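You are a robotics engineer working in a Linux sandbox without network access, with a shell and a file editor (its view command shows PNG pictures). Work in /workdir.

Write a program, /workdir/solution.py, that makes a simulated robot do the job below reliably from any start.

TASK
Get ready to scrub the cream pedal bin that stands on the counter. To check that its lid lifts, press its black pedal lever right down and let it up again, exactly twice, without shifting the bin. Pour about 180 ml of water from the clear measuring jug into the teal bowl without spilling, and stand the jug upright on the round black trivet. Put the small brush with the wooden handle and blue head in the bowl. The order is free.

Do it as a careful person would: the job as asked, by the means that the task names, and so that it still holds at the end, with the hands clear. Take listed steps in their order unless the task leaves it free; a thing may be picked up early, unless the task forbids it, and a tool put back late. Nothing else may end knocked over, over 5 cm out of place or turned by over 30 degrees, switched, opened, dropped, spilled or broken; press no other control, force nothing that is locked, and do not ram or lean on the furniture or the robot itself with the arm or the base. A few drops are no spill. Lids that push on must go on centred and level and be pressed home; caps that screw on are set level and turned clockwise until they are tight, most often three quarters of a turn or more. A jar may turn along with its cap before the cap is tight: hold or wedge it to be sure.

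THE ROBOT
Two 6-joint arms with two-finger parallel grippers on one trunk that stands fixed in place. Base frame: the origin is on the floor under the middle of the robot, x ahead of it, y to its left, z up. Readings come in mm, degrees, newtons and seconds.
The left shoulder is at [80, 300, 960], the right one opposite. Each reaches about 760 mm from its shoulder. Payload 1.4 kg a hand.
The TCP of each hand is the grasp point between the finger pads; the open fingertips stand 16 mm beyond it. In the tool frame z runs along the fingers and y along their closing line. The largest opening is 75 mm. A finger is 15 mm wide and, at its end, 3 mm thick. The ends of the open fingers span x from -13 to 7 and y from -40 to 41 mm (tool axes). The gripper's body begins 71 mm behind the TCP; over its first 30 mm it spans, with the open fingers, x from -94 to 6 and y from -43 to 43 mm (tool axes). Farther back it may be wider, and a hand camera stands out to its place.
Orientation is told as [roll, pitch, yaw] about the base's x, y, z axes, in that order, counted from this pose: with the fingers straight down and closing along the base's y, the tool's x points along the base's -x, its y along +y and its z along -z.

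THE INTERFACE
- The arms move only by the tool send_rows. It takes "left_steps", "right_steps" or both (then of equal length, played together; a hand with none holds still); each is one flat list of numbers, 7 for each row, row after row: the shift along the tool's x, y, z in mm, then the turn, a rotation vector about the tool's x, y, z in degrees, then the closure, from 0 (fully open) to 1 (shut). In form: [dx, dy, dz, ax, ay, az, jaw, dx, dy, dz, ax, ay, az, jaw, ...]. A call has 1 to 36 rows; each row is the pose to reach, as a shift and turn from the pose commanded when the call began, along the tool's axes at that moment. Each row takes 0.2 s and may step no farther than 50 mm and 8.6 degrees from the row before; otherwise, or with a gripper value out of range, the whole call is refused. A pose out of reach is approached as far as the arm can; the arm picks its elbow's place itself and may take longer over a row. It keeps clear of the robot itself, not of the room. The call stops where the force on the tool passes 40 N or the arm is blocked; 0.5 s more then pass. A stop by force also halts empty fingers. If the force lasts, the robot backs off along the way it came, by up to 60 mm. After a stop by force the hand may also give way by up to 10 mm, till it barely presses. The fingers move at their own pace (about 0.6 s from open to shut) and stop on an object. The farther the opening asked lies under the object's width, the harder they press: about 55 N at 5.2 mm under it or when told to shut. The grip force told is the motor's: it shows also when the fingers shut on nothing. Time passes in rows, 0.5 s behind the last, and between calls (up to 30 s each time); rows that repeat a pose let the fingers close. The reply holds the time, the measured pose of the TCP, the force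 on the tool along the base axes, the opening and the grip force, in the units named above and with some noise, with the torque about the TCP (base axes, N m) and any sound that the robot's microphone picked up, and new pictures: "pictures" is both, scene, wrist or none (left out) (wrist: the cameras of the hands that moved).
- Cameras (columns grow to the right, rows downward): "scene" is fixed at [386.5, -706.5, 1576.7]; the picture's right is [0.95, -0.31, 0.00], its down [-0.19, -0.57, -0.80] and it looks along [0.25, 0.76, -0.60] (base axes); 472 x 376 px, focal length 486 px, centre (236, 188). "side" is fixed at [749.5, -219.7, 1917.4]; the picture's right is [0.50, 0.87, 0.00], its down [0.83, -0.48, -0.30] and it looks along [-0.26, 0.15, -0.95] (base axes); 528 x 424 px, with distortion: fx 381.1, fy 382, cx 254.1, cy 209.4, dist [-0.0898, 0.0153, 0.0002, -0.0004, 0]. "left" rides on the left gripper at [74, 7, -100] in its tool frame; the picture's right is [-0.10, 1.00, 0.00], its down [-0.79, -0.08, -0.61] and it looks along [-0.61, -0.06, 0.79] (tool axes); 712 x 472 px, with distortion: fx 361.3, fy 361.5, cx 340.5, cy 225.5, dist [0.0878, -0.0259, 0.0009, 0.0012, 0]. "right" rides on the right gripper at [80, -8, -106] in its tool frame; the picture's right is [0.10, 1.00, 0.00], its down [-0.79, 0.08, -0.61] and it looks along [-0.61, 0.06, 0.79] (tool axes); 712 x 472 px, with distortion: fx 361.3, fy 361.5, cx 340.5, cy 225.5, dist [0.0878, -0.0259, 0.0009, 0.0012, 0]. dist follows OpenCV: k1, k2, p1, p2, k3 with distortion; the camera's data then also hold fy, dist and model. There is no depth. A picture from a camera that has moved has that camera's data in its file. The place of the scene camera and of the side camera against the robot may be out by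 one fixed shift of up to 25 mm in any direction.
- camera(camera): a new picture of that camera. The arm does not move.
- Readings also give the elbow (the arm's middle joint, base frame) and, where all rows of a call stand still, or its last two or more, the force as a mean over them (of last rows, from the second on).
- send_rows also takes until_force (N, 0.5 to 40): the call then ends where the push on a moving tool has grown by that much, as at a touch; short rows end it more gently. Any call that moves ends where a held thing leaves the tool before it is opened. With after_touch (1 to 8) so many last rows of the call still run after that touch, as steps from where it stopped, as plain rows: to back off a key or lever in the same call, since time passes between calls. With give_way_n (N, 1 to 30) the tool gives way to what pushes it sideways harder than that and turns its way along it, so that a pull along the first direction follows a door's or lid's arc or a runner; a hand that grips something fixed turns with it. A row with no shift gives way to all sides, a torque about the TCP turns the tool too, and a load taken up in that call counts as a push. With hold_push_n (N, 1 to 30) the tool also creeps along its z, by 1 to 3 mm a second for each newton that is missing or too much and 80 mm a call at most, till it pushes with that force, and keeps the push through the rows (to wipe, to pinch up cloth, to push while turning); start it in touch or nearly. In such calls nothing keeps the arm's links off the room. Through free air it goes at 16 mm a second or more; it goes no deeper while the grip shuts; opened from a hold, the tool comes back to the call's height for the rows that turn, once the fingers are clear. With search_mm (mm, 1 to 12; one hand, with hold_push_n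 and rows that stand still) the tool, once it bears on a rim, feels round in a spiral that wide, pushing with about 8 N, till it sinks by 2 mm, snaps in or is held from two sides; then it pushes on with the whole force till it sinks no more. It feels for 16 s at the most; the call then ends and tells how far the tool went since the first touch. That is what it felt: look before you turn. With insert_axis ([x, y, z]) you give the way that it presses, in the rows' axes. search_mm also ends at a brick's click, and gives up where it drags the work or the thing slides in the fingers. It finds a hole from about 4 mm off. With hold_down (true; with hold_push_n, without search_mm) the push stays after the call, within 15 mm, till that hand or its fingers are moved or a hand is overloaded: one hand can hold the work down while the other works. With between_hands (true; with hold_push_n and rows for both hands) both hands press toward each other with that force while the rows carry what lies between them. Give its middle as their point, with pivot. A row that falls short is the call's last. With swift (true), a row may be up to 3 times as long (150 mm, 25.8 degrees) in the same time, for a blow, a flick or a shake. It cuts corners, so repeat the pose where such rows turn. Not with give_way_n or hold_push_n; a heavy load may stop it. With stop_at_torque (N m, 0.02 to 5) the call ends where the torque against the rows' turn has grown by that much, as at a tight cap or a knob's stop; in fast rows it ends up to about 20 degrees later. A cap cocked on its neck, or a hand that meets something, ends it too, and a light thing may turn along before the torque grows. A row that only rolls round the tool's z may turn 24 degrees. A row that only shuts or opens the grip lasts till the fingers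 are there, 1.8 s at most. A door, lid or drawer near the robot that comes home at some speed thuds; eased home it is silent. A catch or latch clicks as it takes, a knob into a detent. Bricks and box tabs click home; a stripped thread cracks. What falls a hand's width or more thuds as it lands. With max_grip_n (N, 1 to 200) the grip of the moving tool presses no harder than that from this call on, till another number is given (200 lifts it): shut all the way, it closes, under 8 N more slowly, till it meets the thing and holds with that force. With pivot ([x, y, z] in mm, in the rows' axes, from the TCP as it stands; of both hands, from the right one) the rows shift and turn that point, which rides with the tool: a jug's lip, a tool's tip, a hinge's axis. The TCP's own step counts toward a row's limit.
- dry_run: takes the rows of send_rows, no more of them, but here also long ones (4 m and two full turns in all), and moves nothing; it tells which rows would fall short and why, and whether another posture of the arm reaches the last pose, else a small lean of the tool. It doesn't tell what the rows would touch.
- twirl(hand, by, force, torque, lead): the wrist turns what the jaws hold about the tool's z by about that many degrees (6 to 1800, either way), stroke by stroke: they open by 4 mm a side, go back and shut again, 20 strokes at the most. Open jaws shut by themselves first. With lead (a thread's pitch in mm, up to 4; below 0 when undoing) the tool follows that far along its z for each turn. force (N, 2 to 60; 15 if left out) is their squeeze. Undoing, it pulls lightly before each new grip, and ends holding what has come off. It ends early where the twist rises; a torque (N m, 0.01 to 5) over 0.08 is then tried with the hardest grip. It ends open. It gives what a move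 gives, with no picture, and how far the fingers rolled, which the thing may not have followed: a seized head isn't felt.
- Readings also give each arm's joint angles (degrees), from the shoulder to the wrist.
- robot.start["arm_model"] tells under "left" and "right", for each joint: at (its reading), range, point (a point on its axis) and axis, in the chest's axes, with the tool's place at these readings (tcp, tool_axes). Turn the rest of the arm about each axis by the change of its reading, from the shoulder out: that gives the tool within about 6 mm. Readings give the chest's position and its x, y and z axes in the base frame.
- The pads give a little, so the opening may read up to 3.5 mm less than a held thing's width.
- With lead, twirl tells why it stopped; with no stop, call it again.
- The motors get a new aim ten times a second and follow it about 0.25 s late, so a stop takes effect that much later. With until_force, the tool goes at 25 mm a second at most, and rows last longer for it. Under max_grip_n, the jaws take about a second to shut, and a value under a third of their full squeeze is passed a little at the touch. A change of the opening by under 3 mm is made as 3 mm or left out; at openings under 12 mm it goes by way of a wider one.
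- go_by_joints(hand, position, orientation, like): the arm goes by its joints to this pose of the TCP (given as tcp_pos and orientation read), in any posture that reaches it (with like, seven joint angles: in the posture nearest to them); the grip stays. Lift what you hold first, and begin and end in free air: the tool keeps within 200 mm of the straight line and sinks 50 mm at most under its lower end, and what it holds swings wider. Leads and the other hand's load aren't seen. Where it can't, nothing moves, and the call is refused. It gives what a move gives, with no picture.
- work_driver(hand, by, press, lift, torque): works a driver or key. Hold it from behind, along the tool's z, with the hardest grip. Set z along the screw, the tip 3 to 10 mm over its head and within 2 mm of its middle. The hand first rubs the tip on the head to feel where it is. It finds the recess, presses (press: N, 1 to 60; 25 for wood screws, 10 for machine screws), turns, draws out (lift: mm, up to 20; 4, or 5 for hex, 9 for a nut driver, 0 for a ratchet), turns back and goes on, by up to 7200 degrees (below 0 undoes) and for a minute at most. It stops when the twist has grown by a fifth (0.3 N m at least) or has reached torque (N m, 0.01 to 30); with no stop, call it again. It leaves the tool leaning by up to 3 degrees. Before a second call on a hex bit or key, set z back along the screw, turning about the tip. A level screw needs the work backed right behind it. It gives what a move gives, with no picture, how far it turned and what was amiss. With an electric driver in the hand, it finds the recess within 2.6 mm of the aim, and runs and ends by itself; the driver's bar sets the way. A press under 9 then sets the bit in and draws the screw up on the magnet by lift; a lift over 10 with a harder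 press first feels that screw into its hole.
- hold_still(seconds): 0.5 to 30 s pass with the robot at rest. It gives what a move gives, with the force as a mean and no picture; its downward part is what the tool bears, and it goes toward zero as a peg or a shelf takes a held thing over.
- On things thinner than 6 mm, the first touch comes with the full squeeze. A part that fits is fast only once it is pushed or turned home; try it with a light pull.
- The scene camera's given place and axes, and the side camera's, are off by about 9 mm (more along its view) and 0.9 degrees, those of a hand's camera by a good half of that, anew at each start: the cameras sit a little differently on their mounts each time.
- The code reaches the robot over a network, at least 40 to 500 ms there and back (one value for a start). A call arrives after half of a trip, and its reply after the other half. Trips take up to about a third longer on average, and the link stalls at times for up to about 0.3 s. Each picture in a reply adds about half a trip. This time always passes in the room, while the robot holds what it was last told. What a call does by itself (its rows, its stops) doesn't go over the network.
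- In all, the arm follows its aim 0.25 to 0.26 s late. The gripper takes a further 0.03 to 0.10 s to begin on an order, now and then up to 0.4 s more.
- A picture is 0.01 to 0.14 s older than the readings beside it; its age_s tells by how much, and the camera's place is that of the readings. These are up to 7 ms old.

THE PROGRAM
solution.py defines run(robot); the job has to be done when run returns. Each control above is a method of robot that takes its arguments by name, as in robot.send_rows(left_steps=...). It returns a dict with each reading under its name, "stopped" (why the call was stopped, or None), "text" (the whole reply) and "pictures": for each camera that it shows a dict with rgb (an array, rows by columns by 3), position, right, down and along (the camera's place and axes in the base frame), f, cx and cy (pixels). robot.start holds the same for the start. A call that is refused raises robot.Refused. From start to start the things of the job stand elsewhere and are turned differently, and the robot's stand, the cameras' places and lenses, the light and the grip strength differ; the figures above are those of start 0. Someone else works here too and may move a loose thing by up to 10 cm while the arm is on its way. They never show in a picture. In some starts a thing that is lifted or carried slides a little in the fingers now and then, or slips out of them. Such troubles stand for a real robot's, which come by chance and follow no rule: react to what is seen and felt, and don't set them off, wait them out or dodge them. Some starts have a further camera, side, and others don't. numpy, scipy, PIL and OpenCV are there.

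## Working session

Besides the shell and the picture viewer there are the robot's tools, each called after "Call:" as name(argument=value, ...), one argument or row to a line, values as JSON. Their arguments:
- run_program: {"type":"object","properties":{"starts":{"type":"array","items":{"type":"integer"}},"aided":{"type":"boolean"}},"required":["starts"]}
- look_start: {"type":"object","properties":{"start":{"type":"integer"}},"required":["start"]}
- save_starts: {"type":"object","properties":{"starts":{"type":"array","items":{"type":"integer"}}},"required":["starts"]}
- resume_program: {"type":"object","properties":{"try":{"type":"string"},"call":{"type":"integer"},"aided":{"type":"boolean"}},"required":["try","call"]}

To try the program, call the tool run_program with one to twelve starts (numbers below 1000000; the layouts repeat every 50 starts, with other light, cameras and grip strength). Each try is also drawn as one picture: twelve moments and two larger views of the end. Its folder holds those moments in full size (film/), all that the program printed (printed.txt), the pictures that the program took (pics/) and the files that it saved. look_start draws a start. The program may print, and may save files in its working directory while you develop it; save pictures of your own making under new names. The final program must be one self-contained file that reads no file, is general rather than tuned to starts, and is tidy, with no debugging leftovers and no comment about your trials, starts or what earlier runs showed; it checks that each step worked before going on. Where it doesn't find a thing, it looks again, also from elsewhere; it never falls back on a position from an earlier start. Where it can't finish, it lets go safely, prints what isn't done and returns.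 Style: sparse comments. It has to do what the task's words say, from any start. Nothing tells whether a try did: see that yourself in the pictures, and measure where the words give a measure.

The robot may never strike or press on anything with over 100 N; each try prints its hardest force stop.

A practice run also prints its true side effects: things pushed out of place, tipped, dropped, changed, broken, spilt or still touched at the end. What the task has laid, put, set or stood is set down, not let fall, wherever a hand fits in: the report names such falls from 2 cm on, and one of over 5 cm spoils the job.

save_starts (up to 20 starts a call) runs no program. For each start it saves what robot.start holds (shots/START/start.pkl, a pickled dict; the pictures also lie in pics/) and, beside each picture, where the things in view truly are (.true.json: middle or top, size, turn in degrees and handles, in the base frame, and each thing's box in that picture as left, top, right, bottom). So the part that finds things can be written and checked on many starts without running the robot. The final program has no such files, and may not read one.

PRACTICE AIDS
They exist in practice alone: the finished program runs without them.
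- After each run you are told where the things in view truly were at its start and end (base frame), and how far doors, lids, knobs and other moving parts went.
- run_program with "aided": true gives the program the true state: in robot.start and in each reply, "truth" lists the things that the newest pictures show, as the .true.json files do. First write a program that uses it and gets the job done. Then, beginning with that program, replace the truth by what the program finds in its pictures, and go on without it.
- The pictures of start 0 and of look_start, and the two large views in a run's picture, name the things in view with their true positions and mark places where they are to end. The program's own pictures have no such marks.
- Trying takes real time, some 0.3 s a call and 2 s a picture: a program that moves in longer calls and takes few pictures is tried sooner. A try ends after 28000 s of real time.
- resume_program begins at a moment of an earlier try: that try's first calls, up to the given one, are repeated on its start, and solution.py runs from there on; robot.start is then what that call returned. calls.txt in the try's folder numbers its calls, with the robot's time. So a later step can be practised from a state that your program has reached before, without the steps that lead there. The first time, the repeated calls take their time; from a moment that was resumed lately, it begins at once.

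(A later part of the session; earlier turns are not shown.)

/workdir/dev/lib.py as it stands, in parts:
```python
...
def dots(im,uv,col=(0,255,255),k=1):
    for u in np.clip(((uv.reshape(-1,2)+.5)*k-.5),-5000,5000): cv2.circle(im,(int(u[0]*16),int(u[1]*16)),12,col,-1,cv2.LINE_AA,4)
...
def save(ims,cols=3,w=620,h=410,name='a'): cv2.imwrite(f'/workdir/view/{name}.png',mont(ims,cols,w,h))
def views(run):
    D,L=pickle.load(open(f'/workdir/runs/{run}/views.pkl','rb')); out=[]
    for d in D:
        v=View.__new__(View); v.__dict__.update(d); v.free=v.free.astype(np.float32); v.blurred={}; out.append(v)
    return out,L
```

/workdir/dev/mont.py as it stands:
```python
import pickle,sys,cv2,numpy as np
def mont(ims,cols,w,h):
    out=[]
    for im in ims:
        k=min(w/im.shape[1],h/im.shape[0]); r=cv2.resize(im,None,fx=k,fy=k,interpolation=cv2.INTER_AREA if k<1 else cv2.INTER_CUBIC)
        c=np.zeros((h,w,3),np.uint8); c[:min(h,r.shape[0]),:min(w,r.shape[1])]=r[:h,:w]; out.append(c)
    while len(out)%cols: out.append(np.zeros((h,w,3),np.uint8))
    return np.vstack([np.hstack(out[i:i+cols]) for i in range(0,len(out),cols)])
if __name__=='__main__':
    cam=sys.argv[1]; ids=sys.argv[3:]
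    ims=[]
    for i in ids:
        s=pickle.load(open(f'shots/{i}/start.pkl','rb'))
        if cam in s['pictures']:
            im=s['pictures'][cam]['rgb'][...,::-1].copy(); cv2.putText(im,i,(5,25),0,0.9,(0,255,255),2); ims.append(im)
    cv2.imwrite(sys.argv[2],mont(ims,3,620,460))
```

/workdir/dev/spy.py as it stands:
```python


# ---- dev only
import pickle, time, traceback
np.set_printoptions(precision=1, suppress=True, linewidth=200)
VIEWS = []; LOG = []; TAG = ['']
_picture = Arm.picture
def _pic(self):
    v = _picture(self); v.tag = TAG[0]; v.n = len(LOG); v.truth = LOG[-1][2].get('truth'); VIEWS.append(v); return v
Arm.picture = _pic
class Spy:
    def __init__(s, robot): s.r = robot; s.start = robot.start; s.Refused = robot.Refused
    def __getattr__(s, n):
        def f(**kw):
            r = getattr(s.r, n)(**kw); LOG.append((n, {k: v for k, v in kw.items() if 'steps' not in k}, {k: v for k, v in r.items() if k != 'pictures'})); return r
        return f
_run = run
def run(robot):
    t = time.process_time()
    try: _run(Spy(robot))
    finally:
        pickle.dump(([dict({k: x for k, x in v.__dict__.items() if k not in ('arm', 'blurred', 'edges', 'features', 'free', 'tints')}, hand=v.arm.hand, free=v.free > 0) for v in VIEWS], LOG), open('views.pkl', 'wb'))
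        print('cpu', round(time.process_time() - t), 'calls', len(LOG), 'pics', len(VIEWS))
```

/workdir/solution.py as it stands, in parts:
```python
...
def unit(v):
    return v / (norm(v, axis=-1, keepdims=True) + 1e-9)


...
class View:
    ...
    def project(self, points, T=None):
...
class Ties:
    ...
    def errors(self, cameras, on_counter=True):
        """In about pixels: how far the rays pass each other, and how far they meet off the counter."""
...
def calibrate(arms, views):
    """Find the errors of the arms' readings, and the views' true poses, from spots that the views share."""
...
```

Call:
run_program(
  starts=[0,2,8,24,26,27],
)

```text
start 0: the program ran to its end; ended at 64 s after 44 calls; force stops 0; side effects: none; picture: runs/008_start0/film.png
truly, at the start (base frame, mm): pedal middle [570.0, 200.0, 954.0], turned to -0.0 degrees (shut 0.0, open 6.0); measuring jug middle [743.0, -224.0, 987.0], turned -96.0 degrees; teal bowl middle [630.0, -20.0, 949.0], turned -90.0 degrees; trivet top [560.0, -240.0, 933.0], turned -90.0 degrees; pastry brush middle [550.0, -98.0, 921.0], turned 0.0 degrees; trivet middle [560.0, -240.0, 924.0], turned -90.0 degrees; pedal bin middle [720.0, 200.0, 1087.0], turned -90.0 degrees; mushroom gills middle [571.0, -574.0, 940.0], turned -90.0 degrees; mushroom gills middle [563.0, -584.0, 940.0], turned -90.0 degrees; mushroom gills middle [590.0, -571.0, 940.0], turned -90.0 degrees; mushroom gills middle [562.0, -606.0, 940.0], turned -90.0 degrees; mushroom gills middle [609.0, -574.0, 940.0], turned -90.0 degrees; back right burner knob middle [574.0, 670.0, 848.0], turned to 0.0 degrees (shut 0.0, open 190.0); top kitchen unit drawer middle [788.0, 194.0, 790.0], slid to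 0.0 (shut 0.0, open 635.0); portobello mushroom middle [590.0, -600.0, 933.0], turned -90.0 degrees; mushroom gills middle [566.0, -622.0, 940.0], turned -90.0 degrees
truly, at the end (base frame, mm): pedal middle [570.0, 200.0, 954.0], turned to -0.0 degrees (shut 0.0, open 6.0); measuring jug middle [743.0, -224.0, 987.0], turned -96.0 degrees; teal bowl middle [630.0, -20.0, 949.0], turned -90.0 degrees; trivet top [560.0, -240.0, 933.0], turned -90.0 degrees; pastry brush middle [550.0, -98.0, 921.0], turned 0.0 degrees; trivet middle [560.0, -240.0, 924.0], turned -90.0 degrees; mushroom gills middle [571.0, -574.0, 940.0], turned -90.0 degrees; mushroom gills middle [590.0, -571.0, 940.0], turned -90.0 degrees; mushroom gills middle [563.0, -584.0, 940.0], turned -90.0 degrees; mushroom gills middle [609.0, -574.0, 940.0], turned -90.0 degrees; mushroom gills middle [562.0, -606.0, 940.0], turned -90.0 degrees; mushroom stem middle [590.0, -600.0, 951.0], turned -90.0 degrees; mushroom gills middle [617.0, -584.0, 940.0], turned -90.0 degrees; portobello mushroom middle [590.0, -600.0, 933.0], turned -90.0 degrees; mushroom gills middle [566.0, -622.0, 940.0], turned -90.0 degrees; mushroom gills middle [618.0, -606.0, 940.0], turned -90.0 degrees
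truly, parts that move: pedal turns from 0 (shut) to 6 (open) degrees: -0 at the start, -0 to -0 on the way, -0 at the end; back right burner knob turns from 0 (shut) to 190 (open) degrees: 0 at the start, 0 to 0 on the way, 0 at the end; top kitchen unit drawer slides from 0 (shut) to 635 (open) mm: 0 at the start, 0 to 0 on the way, 0 at the end; left pot cupboard door turns from 0 (shut) to 108 (open) degrees: 0 at the start, 0 to 0 on the way, 0 at the end; front right burner knob turns from 0 (shut) to 190 (open) degrees: 0 at the start, 0 to 0 on the way, 0 at the end
left lag [-2.  7.  5. -3. -1. -1.] [ 0.9 -1.  -1.   1.   1.  -0.8]
left lag [ 2.  6. -3. -1. -4.  1.] [ 1. -1.  1. -1. -1.  1.]
left lag [ 3. -3. -2.  3. -2. -0.] [-1.  1. -1.  1.  1. -1.]
left lag [ 4. -8.  6. -2.  0.  5.] [-1.  1. -1.  1.  1. -1.]
left lag [ 3. -4.  5.  2. -4.  4.] [-1.  1. -1. -1. -1.  1.]
right lag [ 4.  5.  3. -2. -3.  1.] [-0.7 -1.  -1.   1.   1.   0.9]
right lag [-2.  5. -2. -1.  4. -2.] [-1. -1.  1. -1.  1. -1.]
right lag [ 2. -5. -1.  2. -2.  2.] [ 1.  1. -1.  1. -1.  1.]
right lag [ 0.  3. -7.  6. -3.  2.] [ 1.  1. -1.  1. -1.  1.]
right lag [ 1. -3.  4.  1.  1.  0.] [ 1.  1. -1. -1.  1. -1.]
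lag [-2.  6. -5.  1.  1. -1.] [ 1.  -0.7  1.  -1.  -1.   1. ] [-2.2  0.8  0.5]
    [ 1. -4. -5.  1. -1.  1.] [-0.4  0.7 -0.4  0.4  0.4 -0.4] [ 0.7 -0.4 -5.6]
    [-0.  0.  6. -3. -0.  1.] [ 1.  -0.7 -0.4  0.4 -1.   1. ] [-0.   0.2  3.8]
    [-1.  2.  4. -2.  0.  0.] [ 1.  -0.7  1.  -1.  -1.   1. ] [-0.4  0.6  3.4]
    [ 1. -3. -6.  2. -0. -2.] [-0.4  0.7  1.  -1.  -1.   1. ] [ 0.3 -0.7 -5.3]
    [-0.  3. -2.  1.  1. -1.] [ 1.  -0.7 -0.4  0.4 -1.  -0.4] [-0.8 -0.3  0.9]
    [ 0. -3.  2.  1. -1.  1.] [ 1.   0.7 -0.4  0.4  0.4 -0.4] [1.3 0.2 0.3]
lag [-1. -6.  9. -5.  2.  1.] [-0.5  1.  -1.  -1.   1.  -1. ] [1.7 0.5 1.1]
    [ 1.  1.  2.  3. -0.  1.] [-0.5 -0.4  0.4 -1.   1.   0.4] [ 0.9 -0.5  2.7]
    [ 0.  1. -1.  2. -5. -1.] [ 0.9 -0.4  0.4  0.4  1.   0.4] [0.2 1.4 0.8]
    [-1. -6.  3. -0.  0. -2.] [ 0.9  1.  -1.   0.4 -0.4  0.4] [ 2.   0.6 -1.4]
    [ 1.  1. -1. -2.  1.  2.] [ 0.9 -0.4  0.4  0.4 -0.4 -1. ] [-0.8 -0.9 -0.9]
    [ 1. -2.  1.  1.  0.  0.] [ 0.9  1.  -1.  -1.   1.   0.4] [ 0.8 -0.5 -0. ]
lag [ 0.  6. -3. -3.  1.  0.] [ 0.9 -1.   1.  -1.   1.   0.4] [-2.6 -0.5  0.6]
    [-1.  1. -3.  1.  2. -1.] [ 0.9  0.4 -0.4 -1.   1.   0.4] [-0.8  0.2 -1.1]
    [ 1. -4.  3.  0. -0. -0.] [-0.5  0.4 -0.4 -1.   1.  -1. ] [ 1.5 -0.6 -0.2]
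    [ 0.  4. -5.  7. -2.  0.] [ 0.9 -1.   1.  -1.   1.  -1. ] [0.  0.3 1.3]
    [-0. -3.  2. -0. -0.  1.] [ 0.9  0.4 -0.4  0.4 -0.4 -1. ] [ 0.9  0.4 -0.9]
    [ 0.  2.  1. -1. -2. -0.] [ 0.9 -1.   1.   0.4 -0.4  0.4] [-0.6  0.4  2. ]
    [-1. -2. -6.  3.  2. -1.] [ 0.9  0.4  1.  -1.  -0.4  0.4] [ 0.1 -0.2 -4.9]
[[-0.6 -0.1 -1.5  2.4  0.3 -0.3 -1.2 -3.6  2.1]
 [ 0.1  0.  -1.5  3.1  1.1 -3.1  1.2  3.6  2.4]] 1853 0.548764069229086
cpu 5 calls 44 pics 10

start 2: the program ran to its end; ended at 60 s after 42 calls; force stops 0; side effects: none; picture: runs/008_start2/film.png
truly, at the start (base frame, mm): pedal middle [470.0, 250.0, 954.0], turned to -0.0 degrees (shut 0.0, open 6.0); measuring jug middle [630.0, -165.0, 987.0], turned -90.0 degrees; teal bowl middle [530.0, 30.0, 949.0], turned -90.0 degrees; trivet top [441.0, -260.0, 933.0], turned -177.0 degrees; pastry brush middle [450.0, -48.0, 921.0], turned 0.0 degrees; mushroom gills middle [463.0, -534.0, 940.0], turned -90.0 degrees; mushroom gills middle [462.0, -556.0, 940.0], turned -90.0 degrees; mushroom gills middle [471.0, -524.0, 940.0], turned -90.0 degrees; mushroom gills middle [466.0, -572.0, 940.0], turned -90.0 degrees; mushroom gills middle [490.0, -521.0, 940.0], turned -90.0 degrees; mushroom stem middle [490.0, -550.0, 951.0], turned -90.0 degrees; portobello mushroom middle [490.0, -550.0, 933.0], turned -90.0 degrees; mushroom gills middle [478.0, -578.0, 940.0], turned -90.0 degrees; mushroom gills middle [509.0, -524.0, 940.0], turned -90.0 degrees; trivet middle [441.0, -260.0, 924.0], turned -177.0 degrees; mushroom gills middle [502.0, -578.0, 940.0], turned -90.0 degrees
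truly, at the end (base frame, mm): pedal middle [470.0, 250.0, 954.0], turned to -0.0 degrees (shut 0.0, open 6.0); measuring jug middle [630.0, -165.0, 987.0], turned -90.0 degrees; teal bowl middle [530.0, 30.0, 949.0], turned -90.0 degrees; trivet top [441.0, -260.0, 933.0], turned -177.0 degrees; pastry brush middle [450.0, -48.0, 921.0], turned 0.0 degrees; trivet middle [441.0, -260.0, 924.0], turned -177.0 degrees; mushroom gills middle [490.0, -521.0, 940.0], turned -90.0 degrees; mushroom gills middle [471.0, -524.0, 940.0], turned -90.0 degrees; mushroom gills middle [509.0, -524.0, 940.0], turned -90.0 degrees; mushroom gills middle [463.0, -534.0, 940.0], turned -90.0 degrees; mushroom gills middle [517.0, -534.0, 940.0], turned -90.0 degrees; mushroom stem middle [490.0, -550.0, 951.0], turned -90.0 degrees; mushroom gills middle [462.0, -556.0, 940.0], turned -90.0 degrees; portobello mushroom middle [490.0, -550.0, 933.0], turned -90.0 degrees; mushroom gills middle [518.0, -556.0, 940.0], turned -90.0 degrees; mushroom gills middle [466.0, -572.0, 940.0], turned -90.0 degrees
truly, parts that move: pedal turns from 0 (shut) to 6 (open) degrees: -0 at the start, -0 to -0 on the way, -0 at the end; pedal bin lid turns from 0 (shut) to 94 (open) degrees: -0 at the start, -0 to -0 on the way, -0 at the end
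left lag [-3.  4. -7.  1. -0.  0.] [ 1.  -1.   1.  -1.  -1.  -0.7]
left lag [ 4.  7. -6.  4. -3.  3.] [ 1. -1.  1. -1. -1.  1.]
left lag [-3. -4.  1.  3.  4. -5.] [-1.  1. -1.  1.  1. -1.]
left lag [-1. -0.  2. -0.  4. -4.] [-1.  1. -1.  1.  1. -1.]
left lag [-0. -7.  9.  0. -3. -0.] [-1.  1. -1. -1. -1.  1.]
right lag [ 5.  3.  4.  2. -7.  6.] [ 1. -1. -1. -1. -1.  1.]
right lag [ 2.  6. -5.  0. -1.  1.] [-1. -1.  1. -1.  1. -1.]
right lag [ 0. -2. -1.  2.  0.  1.] [ 1.  1. -1.  1. -1.  1.]
right lag [ 0.  1.  3. -2. -3.  1.] [ 1.  1. -1.  1. -1.  1.]
right lag [-2. -5.  8. -5.  1. -2.] [ 1.  1. -1. -1.  1. -1.]
lag [-1.  7. -5. -1.  1. -1.] [ 1. -1.  1. -1. -1.  1.] [-3.   0.2  0.1]
    [ 2. -1. -3.  3. -1. -1.] [-0.4  0.4 -0.4 -1.   0.4 -0.4] [ 0.5 -0.9 -2.3]
    [-2.  0.  3.  1.  4. -1.] [ 1.  -1.  -0.4  0.4 -1.  -0.4] [0.6 0.3 2.8]
    [ 0.  3.  0. -0. -2.  0.] [-0.4 -1.   1.   0.4  0.4 -0.4] [-0.8  0.3  1.4]
    [ 1. -2. -3.  0. -0.  0.] [-0.4  0.4  1.   0.4 -1.  -0.4] [ 0.4 -0.8 -3.4]
    [-1. -1.  1. -1.  0.  0.] [ 1.  -1.  -0.4  0.4 -1.  -0.4] [ 0.3  0.6 -0.1]
lag [-1. -7.  7.  6. -1.  1.] [-0.6  1.  -1.  -1.   0.4 -1. ] [4.7 1.  1.9]
    [-0. -3.  8. -6.  1.  0.] [-0.6 -0.4  0.4  0.4 -1.   0.4] [ 0.5 -0.2  1.8]
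    [ 1.  4. -5.  0. -1. -0.] [-0.6 -0.4  0.4 -1.   0.4  0.4] [-1.9 -0.3 -1.5]
    [ 1. -2. -0. -0. -1. -0.] [-0.6  1.  -1.  -1.   0.4  0.4] [ 0.6 -0.3 -1.5]
    [-1. -1.  1. -0. -1. -0.] [ 0.8 -0.4 -1.  -1.  -1.   0.4] [ 0.5  0.9 -0. ]
lag [-0.  6. -5. -2. -1. -0.] [ 0.8 -1.   1.  -1.  -1.   0.4] [-2.9  0.2 -0.9]
    [ 1. -1. -0. -1. -2.  0.] [ 0.8  0.4 -0.4 -1.  -1.   0.4] [ 0.1 -0.1 -1.3]
    [-1.  1.  1.  2.  0.  0.] [ 0.8 -1.  -0.4 -1.  -1.   0.4] [0.6 0.7 2.5]
    [ 1.  0. -4.  1.  3. -1.] [-0.6  0.4  1.   0.4 -1.   0.4] [-0.4 -1.4 -2.3]
    [-0. -2. -1. -2. -1.  2.] [ 0.8  0.4 -0.4  0.4  0.4 -1. ] [-0.1  0.4 -2.3]
    [ 1.  2.  1.  1. -1.  1.] [ 0.8 -1.  -0.4 -1.  -1.   0.4] [-0.  -0.6  2.8]
    [ 1.  0. -3.  2. -2.  1.] [ 0.8  0.4  1.   0.4 -1.   0.4] [ 0.   0.1 -1.2]
[[-0.9 -0.1 -0.3 -1.9  0.   1.  -3.3 -2.2  0.5]
 [-0.4  0.   0.2  2.2 -2.  -0.4  3.3  2.2  0.1]] 1232 0.23319249022842353
cpu 6 calls 42 pics 10

start 8: the program ran to its end; ended at 57 s after 40 calls; force stops 0; side effects: none; picture: runs/008_start8/film.png
truly, at the start (base frame, mm): pedal middle [470.0, 250.0, 954.0], turned to -0.0 degrees (shut 0.0, open 6.0); measuring jug middle [617.0, -169.0, 987.0], turned 89.0 degrees; teal bowl middle [530.0, 30.0, 949.0], turned -90.0 degrees; trivet top [439.0, -214.0, 933.0], turned 83.0 degrees; pastry brush middle [450.0, -48.0, 921.0], turned 0.0 degrees; trivet middle [439.0, -214.0, 924.0], turned 83.0 degrees; mushroom gills middle [463.0, -534.0, 940.0], turned -90.0 degrees; mushroom gills middle [471.0, -524.0, 940.0], turned -90.0 degrees; mushroom gills middle [462.0, -556.0, 940.0], turned -90.0 degrees; mushroom gills middle [490.0, -521.0, 940.0], turned -90.0 degrees; mushroom gills middle [466.0, -572.0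, 940.0], turned -90.0 degrees; mushroom gills middle [509.0, -524.0, 940.0], turned -90.0 degrees; portobello mushroom middle [490.0, -550.0, 933.0], turned -90.0 degrees; mushroom stem middle [490.0, -550.0, 951.0], turned -90.0 degrees; mushroom gills middle [517.0, -534.0, 940.0], turned -90.0 degrees; mushroom gills middle [518.0, -556.0, 940.0], turned -90.0 degrees
truly, at the end (base frame, mm): pedal middle [470.0, 250.0, 954.0], turned to -0.0 degrees (shut 0.0, open 6.0); measuring jug middle [617.0, -169.0, 987.0], turned 89.0 degrees; teal bowl middle [530.0, 30.0, 949.0], turned -90.0 degrees; trivet top [439.0, -214.0, 933.0], turned 83.0 degrees; pastry brush middle [450.0, -48.0, 921.0], turned 0.0 degrees; trivet middle [439.0, -214.0, 924.0], turned 83.0 degrees; mushroom gills middle [490.0, -521.0, 940.0], turned -90.0 degrees; mushroom gills middle [471.0, -524.0, 940.0], turned -90.0 degrees; mushroom gills middle [509.0, -524.0, 940.0], turned -90.0 degrees; mushroom gills middle [463.0, -534.0, 940.0], turned -90.0 degrees; mushroom gills middle [517.0, -534.0, 940.0], turned -90.0 degrees; mushroom stem middle [490.0, -550.0, 951.0], turned -90.0 degrees; mushroom gills middle [462.0, -556.0, 940.0], turned -90.0 degrees; portobello mushroom middle [490.0, -550.0, 933.0], turned -90.0 degrees; mushroom gills middle [518.0, -556.0, 940.0], turned -90.0 degrees; mushroom gills middle [466.0, -572.0, 940.0], turned -90.0 degrees
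truly, parts that move: pedal turns from 0 (shut) to 6 (open) degrees: -0 at the start, -0 to -0 on the way, -0 at the end; pedal bin lid turns from 0 (shut) to 94 (open) degrees: -0 at the start, -0 to -0 on the way, -0 at the end
left lag [ 3.  3.  5. -0. -4.  4.] [-1. -1. -1.  1.  1. -1.]
left lag [ 7.  8. -6.  2. -8.  6.] [ 1. -1.  1. -1. -1.  1.]
left lag [ 2. -4.  2.  1.  1. -0.] [-1.  1. -1.  1.  1. -1.]
left lag [ 1. -1. -3.  4.  3. -5.] [-1.  1. -1.  1.  1. -1.]
left lag [-2. -5.  5.  4.  0.  1.] [-1.  1. -1. -1. -1.  1.]
right lag [ 2. 10.  0. -1. -5.  2.] [ 1. -1. -1.  1. -1.  1.]
right lag [-0.  9. -8.  3.  1. -3.] [-1. -1.  1. -1.  1. -1.]
right lag [-1. -7.  6. -2. -2.  0.] [ 1.  1. -1.  1. -1.  1.]
right lag [-3. -4.  4. -2. -0. -3.] [ 1.  1. -1.  1. -1.  1.]
right lag [-2. -6. 11. -4.  3. -5.] [ 1.  1. -1. -1.  1. -1.]
lag [ 1.  8. -7. -2. -3.  2.] [ 1.  -0.6  1.  -1.  -1.   1. ] [-3.9 -0.3 -1. ]
    [ 0. -5.  0.  1. -1. -1.] [ 1.   0.8 -0.4 -1.  -1.   1. ] [ 1.9  0.3 -2.6]
    [ 0. -2.  4. -2.  2.  2.] [ 1.  -0.6 -0.4  0.4 -1.  -0.4] [ 0.7 -0.9  1.6]
    [-0.  2.  1.  1.  1. -0.] [ 1.  -0.6  1.  -1.   0.4  1. ] [-0.1 -0.1  1.7]
    [-2. -4. -4.  0.  1. -2.] [1.  0.8 1.  0.4 0.4 1. ] [ 0.3  1.4 -5.4]
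    [-1.  0.  2. -3.  1. -2.] [-0.4 -0.6 -0.4  0.4  0.4 -0.4] [-0.5  0.3  1.1]
    [-1.  1. -0.  3.  2. -2.] [-0.4 -0.6  1.  -1.   0.4 -0.4] [0.5 0.6 1.5]
lag [-1. -4.  4.  2.  4. -2.] [-1.  1. -1. -1.  1. -1.] [ 2.2 -0.5  0.8]
    [ 4.  0. -0.  2. -8.  4.] [-1.  -0.4  0.4  0.4  1.  -1. ] [ 0.5 -0.4  0.5]
    [ 1.  1.  1.  1. -3.  1.] [ 0.4 -0.4  0.4  0.4 -0.4  0.4] [-0.1  0.1  1.5]
    [-1. -2. -2. -1. -1.  1.] [ 0.4  1.   0.4  0.4 -0.4  0.4] [-0.2  1.1 -2.9]
    [ 1. -0.  6. -2.  0. -0.] [-1.  -0.4 -1.   0.4 -0.4  0.4] [ 0.5 -1.   3.6]
    [-1.  6. -2.  1.  3. -0.] [ 0.4 -0.4  0.4 -1.  -0.4  0.4] [-1.8 -0.2  2.9]
    [ 0. -1.  0. -0.  2. -1.] [-1.   1.  -1.   0.4  1.   0.4] [ 0.2 -0.8 -0.2]
lag [-0.  2. -1. -6.  2. -0.] [-1.  -1.   1.  -1.   1.   0.4] [-2.4 -0.6 -1.5]
    [-1. -1. -0.  2.  3. -2.] [-1.   0.4 -0.4 -1.   1.   0.4] [ 0.6 -0.2 -0.2]
[[ 0.1  0.2 -0.3  0.4 -1.1 -8.   1.9  1.3  0.4]
 [ 0.7 -0.  -0.4 -0.6 -2.2 -0.3 -1.9 -1.3  0.5]] 1023 0.20902972757124094
cpu 7 calls 40 pics 10

start 24: the program ran to its end; ended at 56 s after 40 calls; force stops 0; side effects: none; picture: runs/008_start24/film.png
truly, at the start (base frame, mm): pedal middle [520.0, 200.0, 954.0], turned to -0.0 degrees (shut 0.0, open 6.0); measuring jug middle [680.0, -215.0, 987.0], turned -90.0 degrees; teal bowl middle [580.0, -20.0, 949.0], turned -90.0 degrees; trivet top [500.0, -306.0, 933.0], turned -170.0 degrees; pastry brush middle [452.0, -22.0, 921.0], turned -83.0 degrees; trivet middle [500.0, -306.0, 924.0], turned -170.0 degrees; front right burner knob middle [524.0, 570.0, 848.0], turned to 0.0 degrees (shut 0.0, open 190.0); mushroom gills middle [521.0, -574.0, 940.0], turned -90.0 degrees; mushroom gills middle [513.0, -584.0, 940.0], turned -90.0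 degrees; mushroom gills middle [540.0, -571.0, 940.0], turned -90.0 degrees; mushroom gills middle [512.0, -606.0, 940.0], turned -90.0 degrees; mushroom gills middle [559.0, -574.0, 940.0], turned -90.0 degrees; portobello mushroom middle [540.0, -600.0, 933.0], turned -90.0 degrees; mushroom stem middle [540.0, -600.0, 951.0], turned -90.0 degrees; mushroom gills middle [516.0, -622.0, 940.0], turned -90.0 degrees; mushroom gills middle [567.0, -584.0, 940.0], turned -90.0 degrees
truly, at the end (base frame, mm): pedal middle [520.0, 200.0, 954.0], turned to -0.0 degrees (shut 0.0, open 6.0); measuring jug middle [680.0, -215.0, 987.0], turned -90.0 degrees; teal bowl middle [580.0, -20.0, 949.0], turned -90.0 degrees; trivet top [500.0, -306.0, 933.0], turned -170.0 degrees; pastry brush middle [452.0, -22.0, 921.0], turned -83.0 degrees; trivet middle [500.0, -306.0, 924.0], turned -170.0 degrees; mushroom gills middle [540.0, -571.0, 940.0], turned -90.0 degrees; mushroom gills middle [521.0, -574.0, 940.0], turned -90.0 degrees; mushroom gills middle [559.0, -574.0, 940.0], turned -90.0 degrees; mushroom gills middle [513.0, -584.0, 940.0], turned -90.0 degrees; mushroom stem middle [540.0, -600.0, 951.0], turned -90.0 degrees; mushroom gills middle [567.0, -584.0, 940.0], turned -90.0 degrees; portobello mushroom middle [540.0, -600.0, 933.0], turned -90.0 degrees; mushroom gills middle [568.0, -606.0, 940.0], turned -90.0 degrees; pedal bin middle [670.0, 200.0, 1087.0], turned -90.0 degrees; pedal bin lid middle [669.0, 200.0, 1278.0], turned to -0.0 degrees (shut 0.0, open 94.0)
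truly, parts that move: pedal turns from 0 (shut) to 6 (open) degrees: -0 at the start, -0 to -0 on the way, -0 at the end; front right burner knob turns from 0 (shut) to 190 (open) degrees: 0 at the start, 0 to 0 on the way, 0 at the end; left pot cupboard door turns from 0 (shut) to 108 (open) degrees: 0 at the start, 0 to 0 on the way, 0 at the end; pedal bin lid turns from 0 (shut) to 94 (open) degrees: -0 at the start, -0 to -0 on the way, -0 at the end
left lag [-0.  6.  7. -3.  2.  2.] [-1. -1. -1.  1. -1. -1.]
left lag [ 1.  5. -5. -0. -3.  0.] [ 1. -1.  1. -1. -1.  1.]
left lag [-1. -5.  2.  2. -0. -0.] [-1.  1. -1.  1.  1. -1.]
left lag [-0. -6.  7. -3.  0.  0.] [-1.  1. -1.  1.  1. -1.]
left lag [-1. -6.  9. -1. -2.  2.] [-1.  1. -1. -1. -1.  1.]
right lag [-0.  9.  3. -1. -2.  1.] [ 0.8 -1.  -1.   1.   1.   0.5]
right lag [ 1.  6. -3. -1.  2.  1.] [-1. -1.  1. -1.  1. -1.]
right lag [ 0. -6.  0.  2. -0.  0.] [ 1.  1. -1.  1. -1.  1.]
right lag [-0. -4.  8. -3. -4.  2.] [ 1.  1. -1.  1. -1.  1.]
right lag [-0. -6. 11. -2.  5.  1.] [ 1.  1. -1. -1.  1. -1.]
lag [-0.  6. -2. -3. -3.  1.] [ 1.  -0.5  1.  -1.  -1.   1. ] [-2.6  0.6  1.1]
    [-2. -8. -1. -1.  1. -1.] [ 1.   0.9 -0.4 -1.  -1.   1. ] [ 1.8  0.9 -5.5]
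    [-1.  1.  1.  2.  3. -3.] [-0.4 -0.5 -0.4 -1.   0.4  1. ] [ 0.2 -0.3  2.2]
    [ 0. -1. -6.  2. -0.  1.] [-0.4  0.9  1.   0.4  0.4 -0.4] [-0.1 -0.2 -4.5]
    [ 0.  1.  2. -3.  1. -1.] [-0.4 -0.5 -0.4  0.4  0.4  1. ] [-0.9 -0.3  1.1]
    [-1. -0. -2.  2.  2. -1.] [-0.4  0.9  1.  -1.   0.4 -0.4] [ 0.3  0.3 -0.9]
lag [-2. -6.  9. -2. -1. -0.] [-1.  1. -1. -1.  1. -1.] [2.7 1.7 2.6]
    [ 1. -2.  5. -1.  0.  1.] [-1.  -0.4  0.4 -1.  -0.4 -1. ] [ 1.1 -0.9  1.8]
    [ 1.  3. -4.  3. -2.  1.] [ 0.4 -0.4  0.4 -1.  -0.4 -1. ] [-0.7 -0.3 -0.2]
lag [ 1.  7. -8.  1. -1.  1.] [ 0.4 -1.   1.  -1.  -0.4 -1. ] [-3.  -0.6 -1.4]
    [ 1.  6. -8.  2. -1.  2.] [ 0.4  0.4 -0.4  0.4 -0.4 -1. ] [-2.5 -0.9 -1.8]
    [-1. -3.  0.  1.  0.  1.] [ 0.4  0.4 -0.4  0.4 -0.4  0.4] [ 1.1  0.5 -0.9]
    [ 2.  1.  4.  1. -1.  1.] [-1.  -1.  -0.4  0.4 -0.4  0.4] [ 1.1 -0.8  3.6]
    [ 1.  2.  0.  0. -1. -1.] [ 0.4 -1.   1.   0.4 -0.4  0.4] [-0.4 -0.3  1.3]
    [-1. -2. -3.  1.  1. -0.] [ 0.4  0.4  1.   0.4 -0.4 -1. ] [ 0.3  0.4 -3.1]
    [ 1.  1. -1.  1. -0.  1.] [-1.  -1.  -0.4  0.4  1.  -1. ] [-0.3 -0.5  0.5]
[[-0.1  0.4 -1.2  3.8  1.2 -2.9  2.  -6.4  2.6]
 [ 0.9 -0.1 -0.7  1.9 -1.3 -5.  -2.   6.4  1.8]] 1616 0.41327482328123843
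cpu 5 calls 40 pics 10

start 26: the program ran to its end; ended at 57 s after 33 calls; force stops 0; side effects: none; picture: runs/008_start26/film.png
truly, at the start (base frame, mm): pedal middle [570.0, 350.0, 954.0], turned to -0.0 degrees (shut 0.0, open 6.0); measuring jug middle [730.0, -65.0, 987.0], turned -90.0 degrees; teal bowl middle [630.0, 130.0, 949.0], turned -90.0 degrees; trivet top [544.0, -167.0, 933.0], turned -90.0 degrees; pastry brush middle [550.0, 52.0, 921.0], turned 0.0 degrees; trivet middle [544.0, -167.0, 924.0], turned -90.0 degrees; mushroom gills middle [563.0, -434.0, 940.0], turned -90.0 degrees; mushroom gills middle [571.0, -424.0, 940.0], turned -90.0 degrees; mushroom gills middle [562.0, -456.0, 940.0], turned -90.0 degrees; mushroom gills middle [590.0, -421.0, 940.0], turned -90.0 degrees; mushroom gills middle [566.0, -472.0, 940.0], turned -90.0 degrees; portobello mushroom middle [590.0, -450.0, 933.0], turned -90.0 degrees; mushroom gills middle [609.0, -424.0, 940.0], turned -90.0 degrees; mushroom stem middle [590.0, -450.0, 951.0], turned -90.0 degrees; mushroom gills middle [578.0, -478.0, 940.0], turned -90.0 degrees; mushroom gills middle [617.0, -434.0, 940.0], turned -90.0 degrees
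truly, at the end (base frame, mm): pedal middle [570.0, 350.0, 954.0], turned to -0.0 degrees (shut 0.0, open 6.0); measuring jug middle [730.0, -65.0, 987.0], turned -90.0 degrees; teal bowl middle [630.0, 130.0, 949.0], turned -90.0 degrees; trivet top [544.0, -167.0, 933.0], turned -90.0 degrees; pastry brush middle [550.0, 52.0, 921.0], turned 0.0 degrees; trivet middle [544.0, -167.0, 924.0], turned -90.0 degrees; mushroom gills middle [571.0, -424.0, 940.0], turned -90.0 degrees; mushroom gills middle [563.0, -434.0, 940.0], turned -90.0 degrees; mushroom gills middle [590.0, -421.0, 940.0], turned -90.0 degrees; mushroom gills middle [562.0, -456.0, 940.0], turned -90.0 degrees; mushroom gills middle [609.0, -424.0, 940.0], turned -90.0 degrees; mushroom stem middle [590.0, -450.0, 951.0], turned -90.0 degrees; mushroom gills middle [566.0, -472.0, 940.0], turned -90.0 degrees; portobello mushroom middle [590.0, -450.0, 933.0], turned -90.0 degrees; mushroom gills middle [617.0, -434.0, 940.0], turned -90.0 degrees; mushroom gills middle [578.0, -478.0, 940.0], turned -90.0 degrees
truly, parts that move: pedal turns from 0 (shut) to 6 (open) degrees: -0 at the start, -0 to -0 on the way, -0 at the end
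left lag [-8.  2.  6. -3.  4. -6.] [-1. -1. -1.  1.  1. -1.]
left lag [ 1.  4. -1. -1. -3.  2.] [ 1. -1.  1. -1. -1.  1.]
left lag [-2. -6.  2. -1.  3. -3.] [-1.  1. -1.  1.  1. -1.]
left lag [-1. -1. -4.  6.  2. -2.] [-1.  1. -1.  1.  1. -1.]
left lag [-0. -3.  1.  3. -1.  2.] [-1.  1. -1. -1. -1.  1.]
right lag [-0.  5.  5. -3. -1. -1.] [-0.7 -1.  -1.   1.   0.3  0.9]
right lag [ 3.  7. -4. -2. -2.  3.] [-1. -1.  1. -1.  1. -1.]
right lag [-2. -1. -3.  2.  0. -3.] [ 1.  1. -1.  1. -1.  1.]
right lag [-3. -2.  1. -3. -2. -3.] [ 1.  1. -1.  1. -1.  1.]
right lag [-3.  1. -2.  3.  1. -3.] [ 1.  1. -1. -1.  1. -1.]
lag [-1.  7. -7. -0. -0.  2.] [ 1. -1.  1. -1. -1.  1.] [-3.1  0.1 -0.9]
    [-2. -3. -3.  3. -1.  2.] [ 1.   0.4 -0.4 -1.  -1.   1. ] [ 1.2  1.  -3.5]
    [ 1.  5. -3.  3. -2. -2.] [-0.4 -1.  -0.4  0.4 -1.   1. ] [-0.9 -0.3  1.8]
    [-1. -3.  3. -1.  1. -2.] [ 1.   0.4 -0.4  0.4 -1.  -0.4] [ 0.8  0.6 -0.1]
lag [ 2. -8. 10. -5. -1. -2.] [-0.4  1.  -1.  -1.   0.3 -1. ] [ 2.5 -0.6  1. ]
    [ 1. -1.  4. -1. -2. -0.] [ 1.  -0.4  0.4 -1.   0.3 -1. ] [0.8 0.3 2.2]
    [-0. -1. -0.  1.  1.  1.] [ 1.  -0.4  0.4 -1.  -1.  -1. ] [ 0.7 -0.2 -0.6]
lag [-0.  4. -4.  0.  2.  1.] [ 1. -1.  1. -1. -1. -1.] [-1.7 -0.7 -0. ]
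    [-0.  1. -4.  3.  1. -1.] [ 1.   0.4 -0.4 -1.   0.4  0.4] [-0.3  0.1 -1.2]
[[-0.9 -0.1 -1.4  2.7  0.2 -0.5 -3.9 -4.3  2.2]
 [-0.7  0.3 -0.8  5.9  1.8 -3.7  3.9  4.3  1.8]] 1707 0.5731345512959145
cpu 5 calls 33 pics 10

start 27: the program ran to its end; ended at 65 s after 41 calls; force stops 0; side effects: none; picture: runs/008_start27/film.png
truly, at the start (base frame, mm): pedal middle [420.0, 200.0, 954.0], turned to -0.0 degrees (shut 0.0, open 6.0); measuring jug middle [580.0, -215.0, 987.0], turned -90.0 degrees; teal bowl middle [480.0, -20.0, 949.0], turned -90.0 degrees; trivet top [397.0, -240.0, 933.0], turned -2.0 degrees; pastry brush middle [400.0, -98.0, 921.0], turned 0.0 degrees; mushroom gills middle [413.0, -584.0, 940.0], turned -90.0 degrees; mushroom gills middle [421.0, -574.0, 940.0], turned -90.0 degrees; mushroom gills middle [412.0, -606.0, 940.0], turned -90.0 degrees; mushroom gills middle [440.0, -571.0, 940.0], turned -90.0 degrees; mushroom gills middle [416.0, -622.0, 940.0], turned -90.0 degrees; mushroom stem middle [440.0, -600.0, 951.0], turned -90.0 degrees; mushroom gills middle [459.0, -574.0, 940.0], turned -90.0 degrees; portobello mushroom middle [440.0, -600.0, 933.0], turned -90.0 degrees; mushroom gills middle [467.0, -584.0, 940.0], turned -90.0 degrees; pedal bin middle [570.0, 200.0, 1087.0], turned -90.0 degrees; mushroom gills middle [468.0, -606.0, 940.0], turned -90.0 degrees
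truly, at the end (base frame, mm): pedal middle [420.0, 200.0, 954.0], turned to -0.0 degrees (shut 0.0, open 6.0); measuring jug middle [580.0, -215.0, 987.0], turned -90.0 degrees; teal bowl middle [480.0, -20.0, 949.0], turned -90.0 degrees; trivet top [397.0, -240.0, 933.0], turned -2.0 degrees; pastry brush middle [400.0, -98.0, 921.0], turned 0.0 degrees; trivet middle [397.0, -240.0, 924.0], turned -2.0 degrees; pedal bin middle [570.0, 200.0, 1087.0], turned -90.0 degrees; mushroom gills middle [440.0, -571.0, 940.0], turned -90.0 degrees; mushroom gills middle [421.0, -574.0, 940.0], turned -90.0 degrees; mushroom gills middle [459.0, -574.0, 940.0], turned -90.0 degrees; mushroom gills middle [413.0, -584.0, 940.0], turned -90.0 degrees; mushroom gills middle [467.0, -584.0, 940.0], turned -90.0 degrees; mushroom stem middle [440.0, -600.0, 951.0], turned -90.0 degrees; pedal bin lid middle [569.0, 200.0, 1278.0], turned to -0.0 degrees (shut 0.0, open 94.0); portobello mushroom middle [440.0, -600.0, 933.0], turned -90.0 degrees; mushroom gills middle [412.0, -606.0, 940.0], turned -90.0 degrees
truly, parts that move: pedal turns from 0 (shut) to 6 (open) degrees: -0 at the start, -0 to -0 on the way, -0 at the end; pedal bin lid turns from 0 (shut) to 94 (open) degrees: -0 at the start, -0 to -0 on the way, -0 at the end; front right burner knob turns from 0 (shut) to 190 (open) degrees: 0 at the start, 0 to 0 on the way, 0 at the end
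left lag [-1.  5. -6.  0.  0. -1.] [-0.8 -1.   1.  -1.   1.  -0.4]
left lag [-2.  6. -5. -0.  1.  1.] [ 1. -1.  1. -1. -1.  1.]
left lag [ 0. -5.  4. -3.  0. -2.] [-1.  1. -1.  1.  1. -1.]
left lag [ 1. -1. -1.  3.  2. -5.] [-1.  1. -1.  1.  1. -1.]
left lag [ 1. -4.  3. -1. -1.  0.] [-1.  1. -1. -1. -1.  1.]
right lag [ 1.  7.  2.  1. -5.  2.] [ 1. -1. -1. -1. -1.  1.]
right lag [ 1.  7. -4. -0.  0. -1.] [-1. -1.  1. -1.  1. -1.]
right lag [ 0. -6.  3. -2. -3.  1.] [ 1.  1. -1.  1. -1.  1.]
right lag [-1. -2.  0.  2. -1.  1.] [ 1.  1. -1.  1. -1.  1.]
right lag [-1. -5.  6. -2.  1. -0.] [ 1.  1. -1. -1.  1. -1.]
lag [ 2.  5. -5. -1. -4.  1.] [ 1.  -0.5  1.  -1.  -1.   1. ] [-2.4 -0.6 -0.8]
    [-1. -9. -2. -0.  1. -1.] [ 1.   0.9 -0.4 -1.  -1.   1. ] [ 2.   0.5 -6.6]
    [-0.  2.  2.  2.  0. -0.] [-0.4 -0.5 -0.4 -1.   0.4 -0.4] [0.1 0.  3.7]
    [-1. -4. -1. -2.  2. -1.] [-0.4  0.9  1.   0.4  0.4 -0.4] [ 0.5 -0.1 -3.6]
    [-0.  5. -0.  2.  1. -0.] [-0.4 -0.5 -0.4 -1.   0.4 -0.4] [-0.9  0.1  3.3]
    [-1. -4.  4. -3.  1.  1.] [-0.4  0.9 -0.4  0.4  0.4 -0.4] [ 1.   0.3 -0.9]
    [ 1.  1.  0. -0. -3.  1.] [-0.4 -0.5  1.  -1.   0.4  1. ] [-0.3  0.   0.4]
lag [ 1. -4.  5. -3. -1. -4.] [-1.   1.  -1.  -1.   1.   0.2] [1.1 0.2 0.4]
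    [ 1.  2.  3. -2. -0. -2.] [-1.  -0.4  0.4 -1.  -0.4 -1. ] [-0.6 -0.3  2.9]
    [ 1. -1. -4.  4.  0. -0.] [-1.   1.   0.4 -1.  -0.4 -1. ] [ 0.8 -0.4 -2.3]
    [1. 0. 1. 3. 2. 2.] [-1.  -0.4 -1.   0.4 -0.4 -1. ] [ 0.8 -1.1  1.8]
    [ 1.  3. -1.  1.  0.  3.] [-1.  -0.4  0.4  0.4  1.   0.4] [-0.6 -0.8  1.6]
    [ 1. -0. -5.  0. -2.  3.] [-1.   1.   0.4  0.4  1.   0.4] [-0.6 -0.3 -3.8]
    [-1. -4.  2.  0. -0. -1.] [ 0.4  1.  -1.   0.4 -0.4  0.4] [ 1.3  1.  -1. ]
lag [ 1.  6. -2. -5. -3. -1.] [ 0.4 -1.   1.  -1.  -0.4  0.4] [-3.   0.2  0.9]
    [ 0.  1. -1.  5. -2. -0.] [ 0.4  0.4 -0.4 -1.  -0.4 -1. ] [1.  0.5 1.1]
    [-1.  0. -1.  3.  4. -0.] [ 0.4  0.4 -0.4  0.4 -0.4 -1. ] [ 0.7 -0.5  0.8]
[[ 0.4 -0.  -0.   1.   1.9  1.   3.7 -1.5 -0. ]
 [ 1.2 -0.2 -0.5 -3.3  0.1 -2.  -3.7  1.5  0.5]] 1012 0.18518814249181734
cpu 8 calls 41 pics 10
```

```bash
cd /workdir/dev
cat > t14.py <<'E'
from lib import *
class FA:
    def __init__(s,h): s.hand=h; s.aim=s.offset=np.zeros(6)
def prep(run):
    V,L=views(run); arms=[FA('left'),FA('right')]
    for v in V: v.arm=arms[v.hand=='right']
    return V,arms
def tri(ties,C):
    T=C[ties.views]; r=unit(np.einsum("nkij,nkj->nki",T[...,:3,:3],ties.rays)); a,b=r[:,0],r[:,1]; ea,eb=T[:,0,:3,3],T[:,1,:3,3]; n=np.cross(b,np.cross(a,b))
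    return ea+a*(((eb-ea)*n).sum(1)/(a*n).sum(1))[:,None]
if __name__=='__main__':
    V,arms=prep('008_start26'); x,ties=calibrate(arms,V); C=np.array([v.T for v in V]); P=tri(ties,C); e=ties.errors(C).reshape(2,-1)
    print(x[:18].reshape(2,9),np.median(abs(e),1)); print(x[18:].reshape(-1,6)*10); print(np.histogram(P[:,2],[0,800,860,880,890,900,905,910,913,917,920,930,950,1000,1500])[0])
    u,c=np.unique(ties.views,axis=0,return_counts=True); print([(*map(int,a),int(b)) for a,b in zip(u,c)])
    ims=[]
    for i in (0,1,4,5,7,9):
        v=V[i]; im=v.rgb[...,::-1].copy(); k=(ties.views==i).any(1); dots(im,v.project(P[k&(abs(e[1])<1)]),(0,255,0)); dots(im,v.project(P[k&(abs(e[1])>1)]),(0,0,255)); ims.append(im[::-1,::-1])
    save(ims)
E
python3 t14.py
```

```text
[[-0.9 -0.1 -1.3  2.7  0.3 -0.5 -4.  -4.4  2.3]
 [-0.7  0.2 -0.8  5.9  1.8 -3.7  4.   4.4  1.8]] [0.2 3.1]
[[-0.6  0.4 -0.6 -2.7 -0.4 -0.7]
 [ 0.2 -1.2 -1.2 -1.1  0.1  0.8]
 [-1.2  1.5 -0.4 -3.4  1.   0.5]
 [ 0.9  0.1  0.9  4.1 -1.5 -1.6]
 [-0.2 -0.8  0.9  3.5  0.7  1.1]
 [-0.1  0.1  0.2 -0.7 -1.  -0.9]
 [-0.3  0.1  0.   1.3 -3.2 -1.8]
 [ 1.5  0.9 -0.3 -1.4  0.3  0.1]
 [-0.9  0.2 -0.3  0.3  2.8  0.9]
 [-1.  -1.2  0.1  1.6  1.4  1.4]]
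[ 44  39   2   2  60 179 213 139 179 170 353 111 120  74]
[(0, 1, 74), (0, 2, 80), (0, 3, 41), (0, 4, 40), (0, 9, 40), (1, 2, 28), (1, 4, 20), (2, 3, 80), (2, 4, 80), (2, 8, 52), (2, 9, 80), (3, 4, 80), (3, 6, 20), (3, 7, 30), (3, 8, 71), (3, 9, 80), (4, 5, 19), (4, 7, 77), (4, 8, 80), (4, 9, 80), (5, 6, 80), (5, 7, 80), (5, 8, 45), (5, 9, 20), (6, 7, 38), (6, 8, 21), (6, 9, 16), (7, 8, 80), (7, 9, 80), (8, 9, 80)]
```

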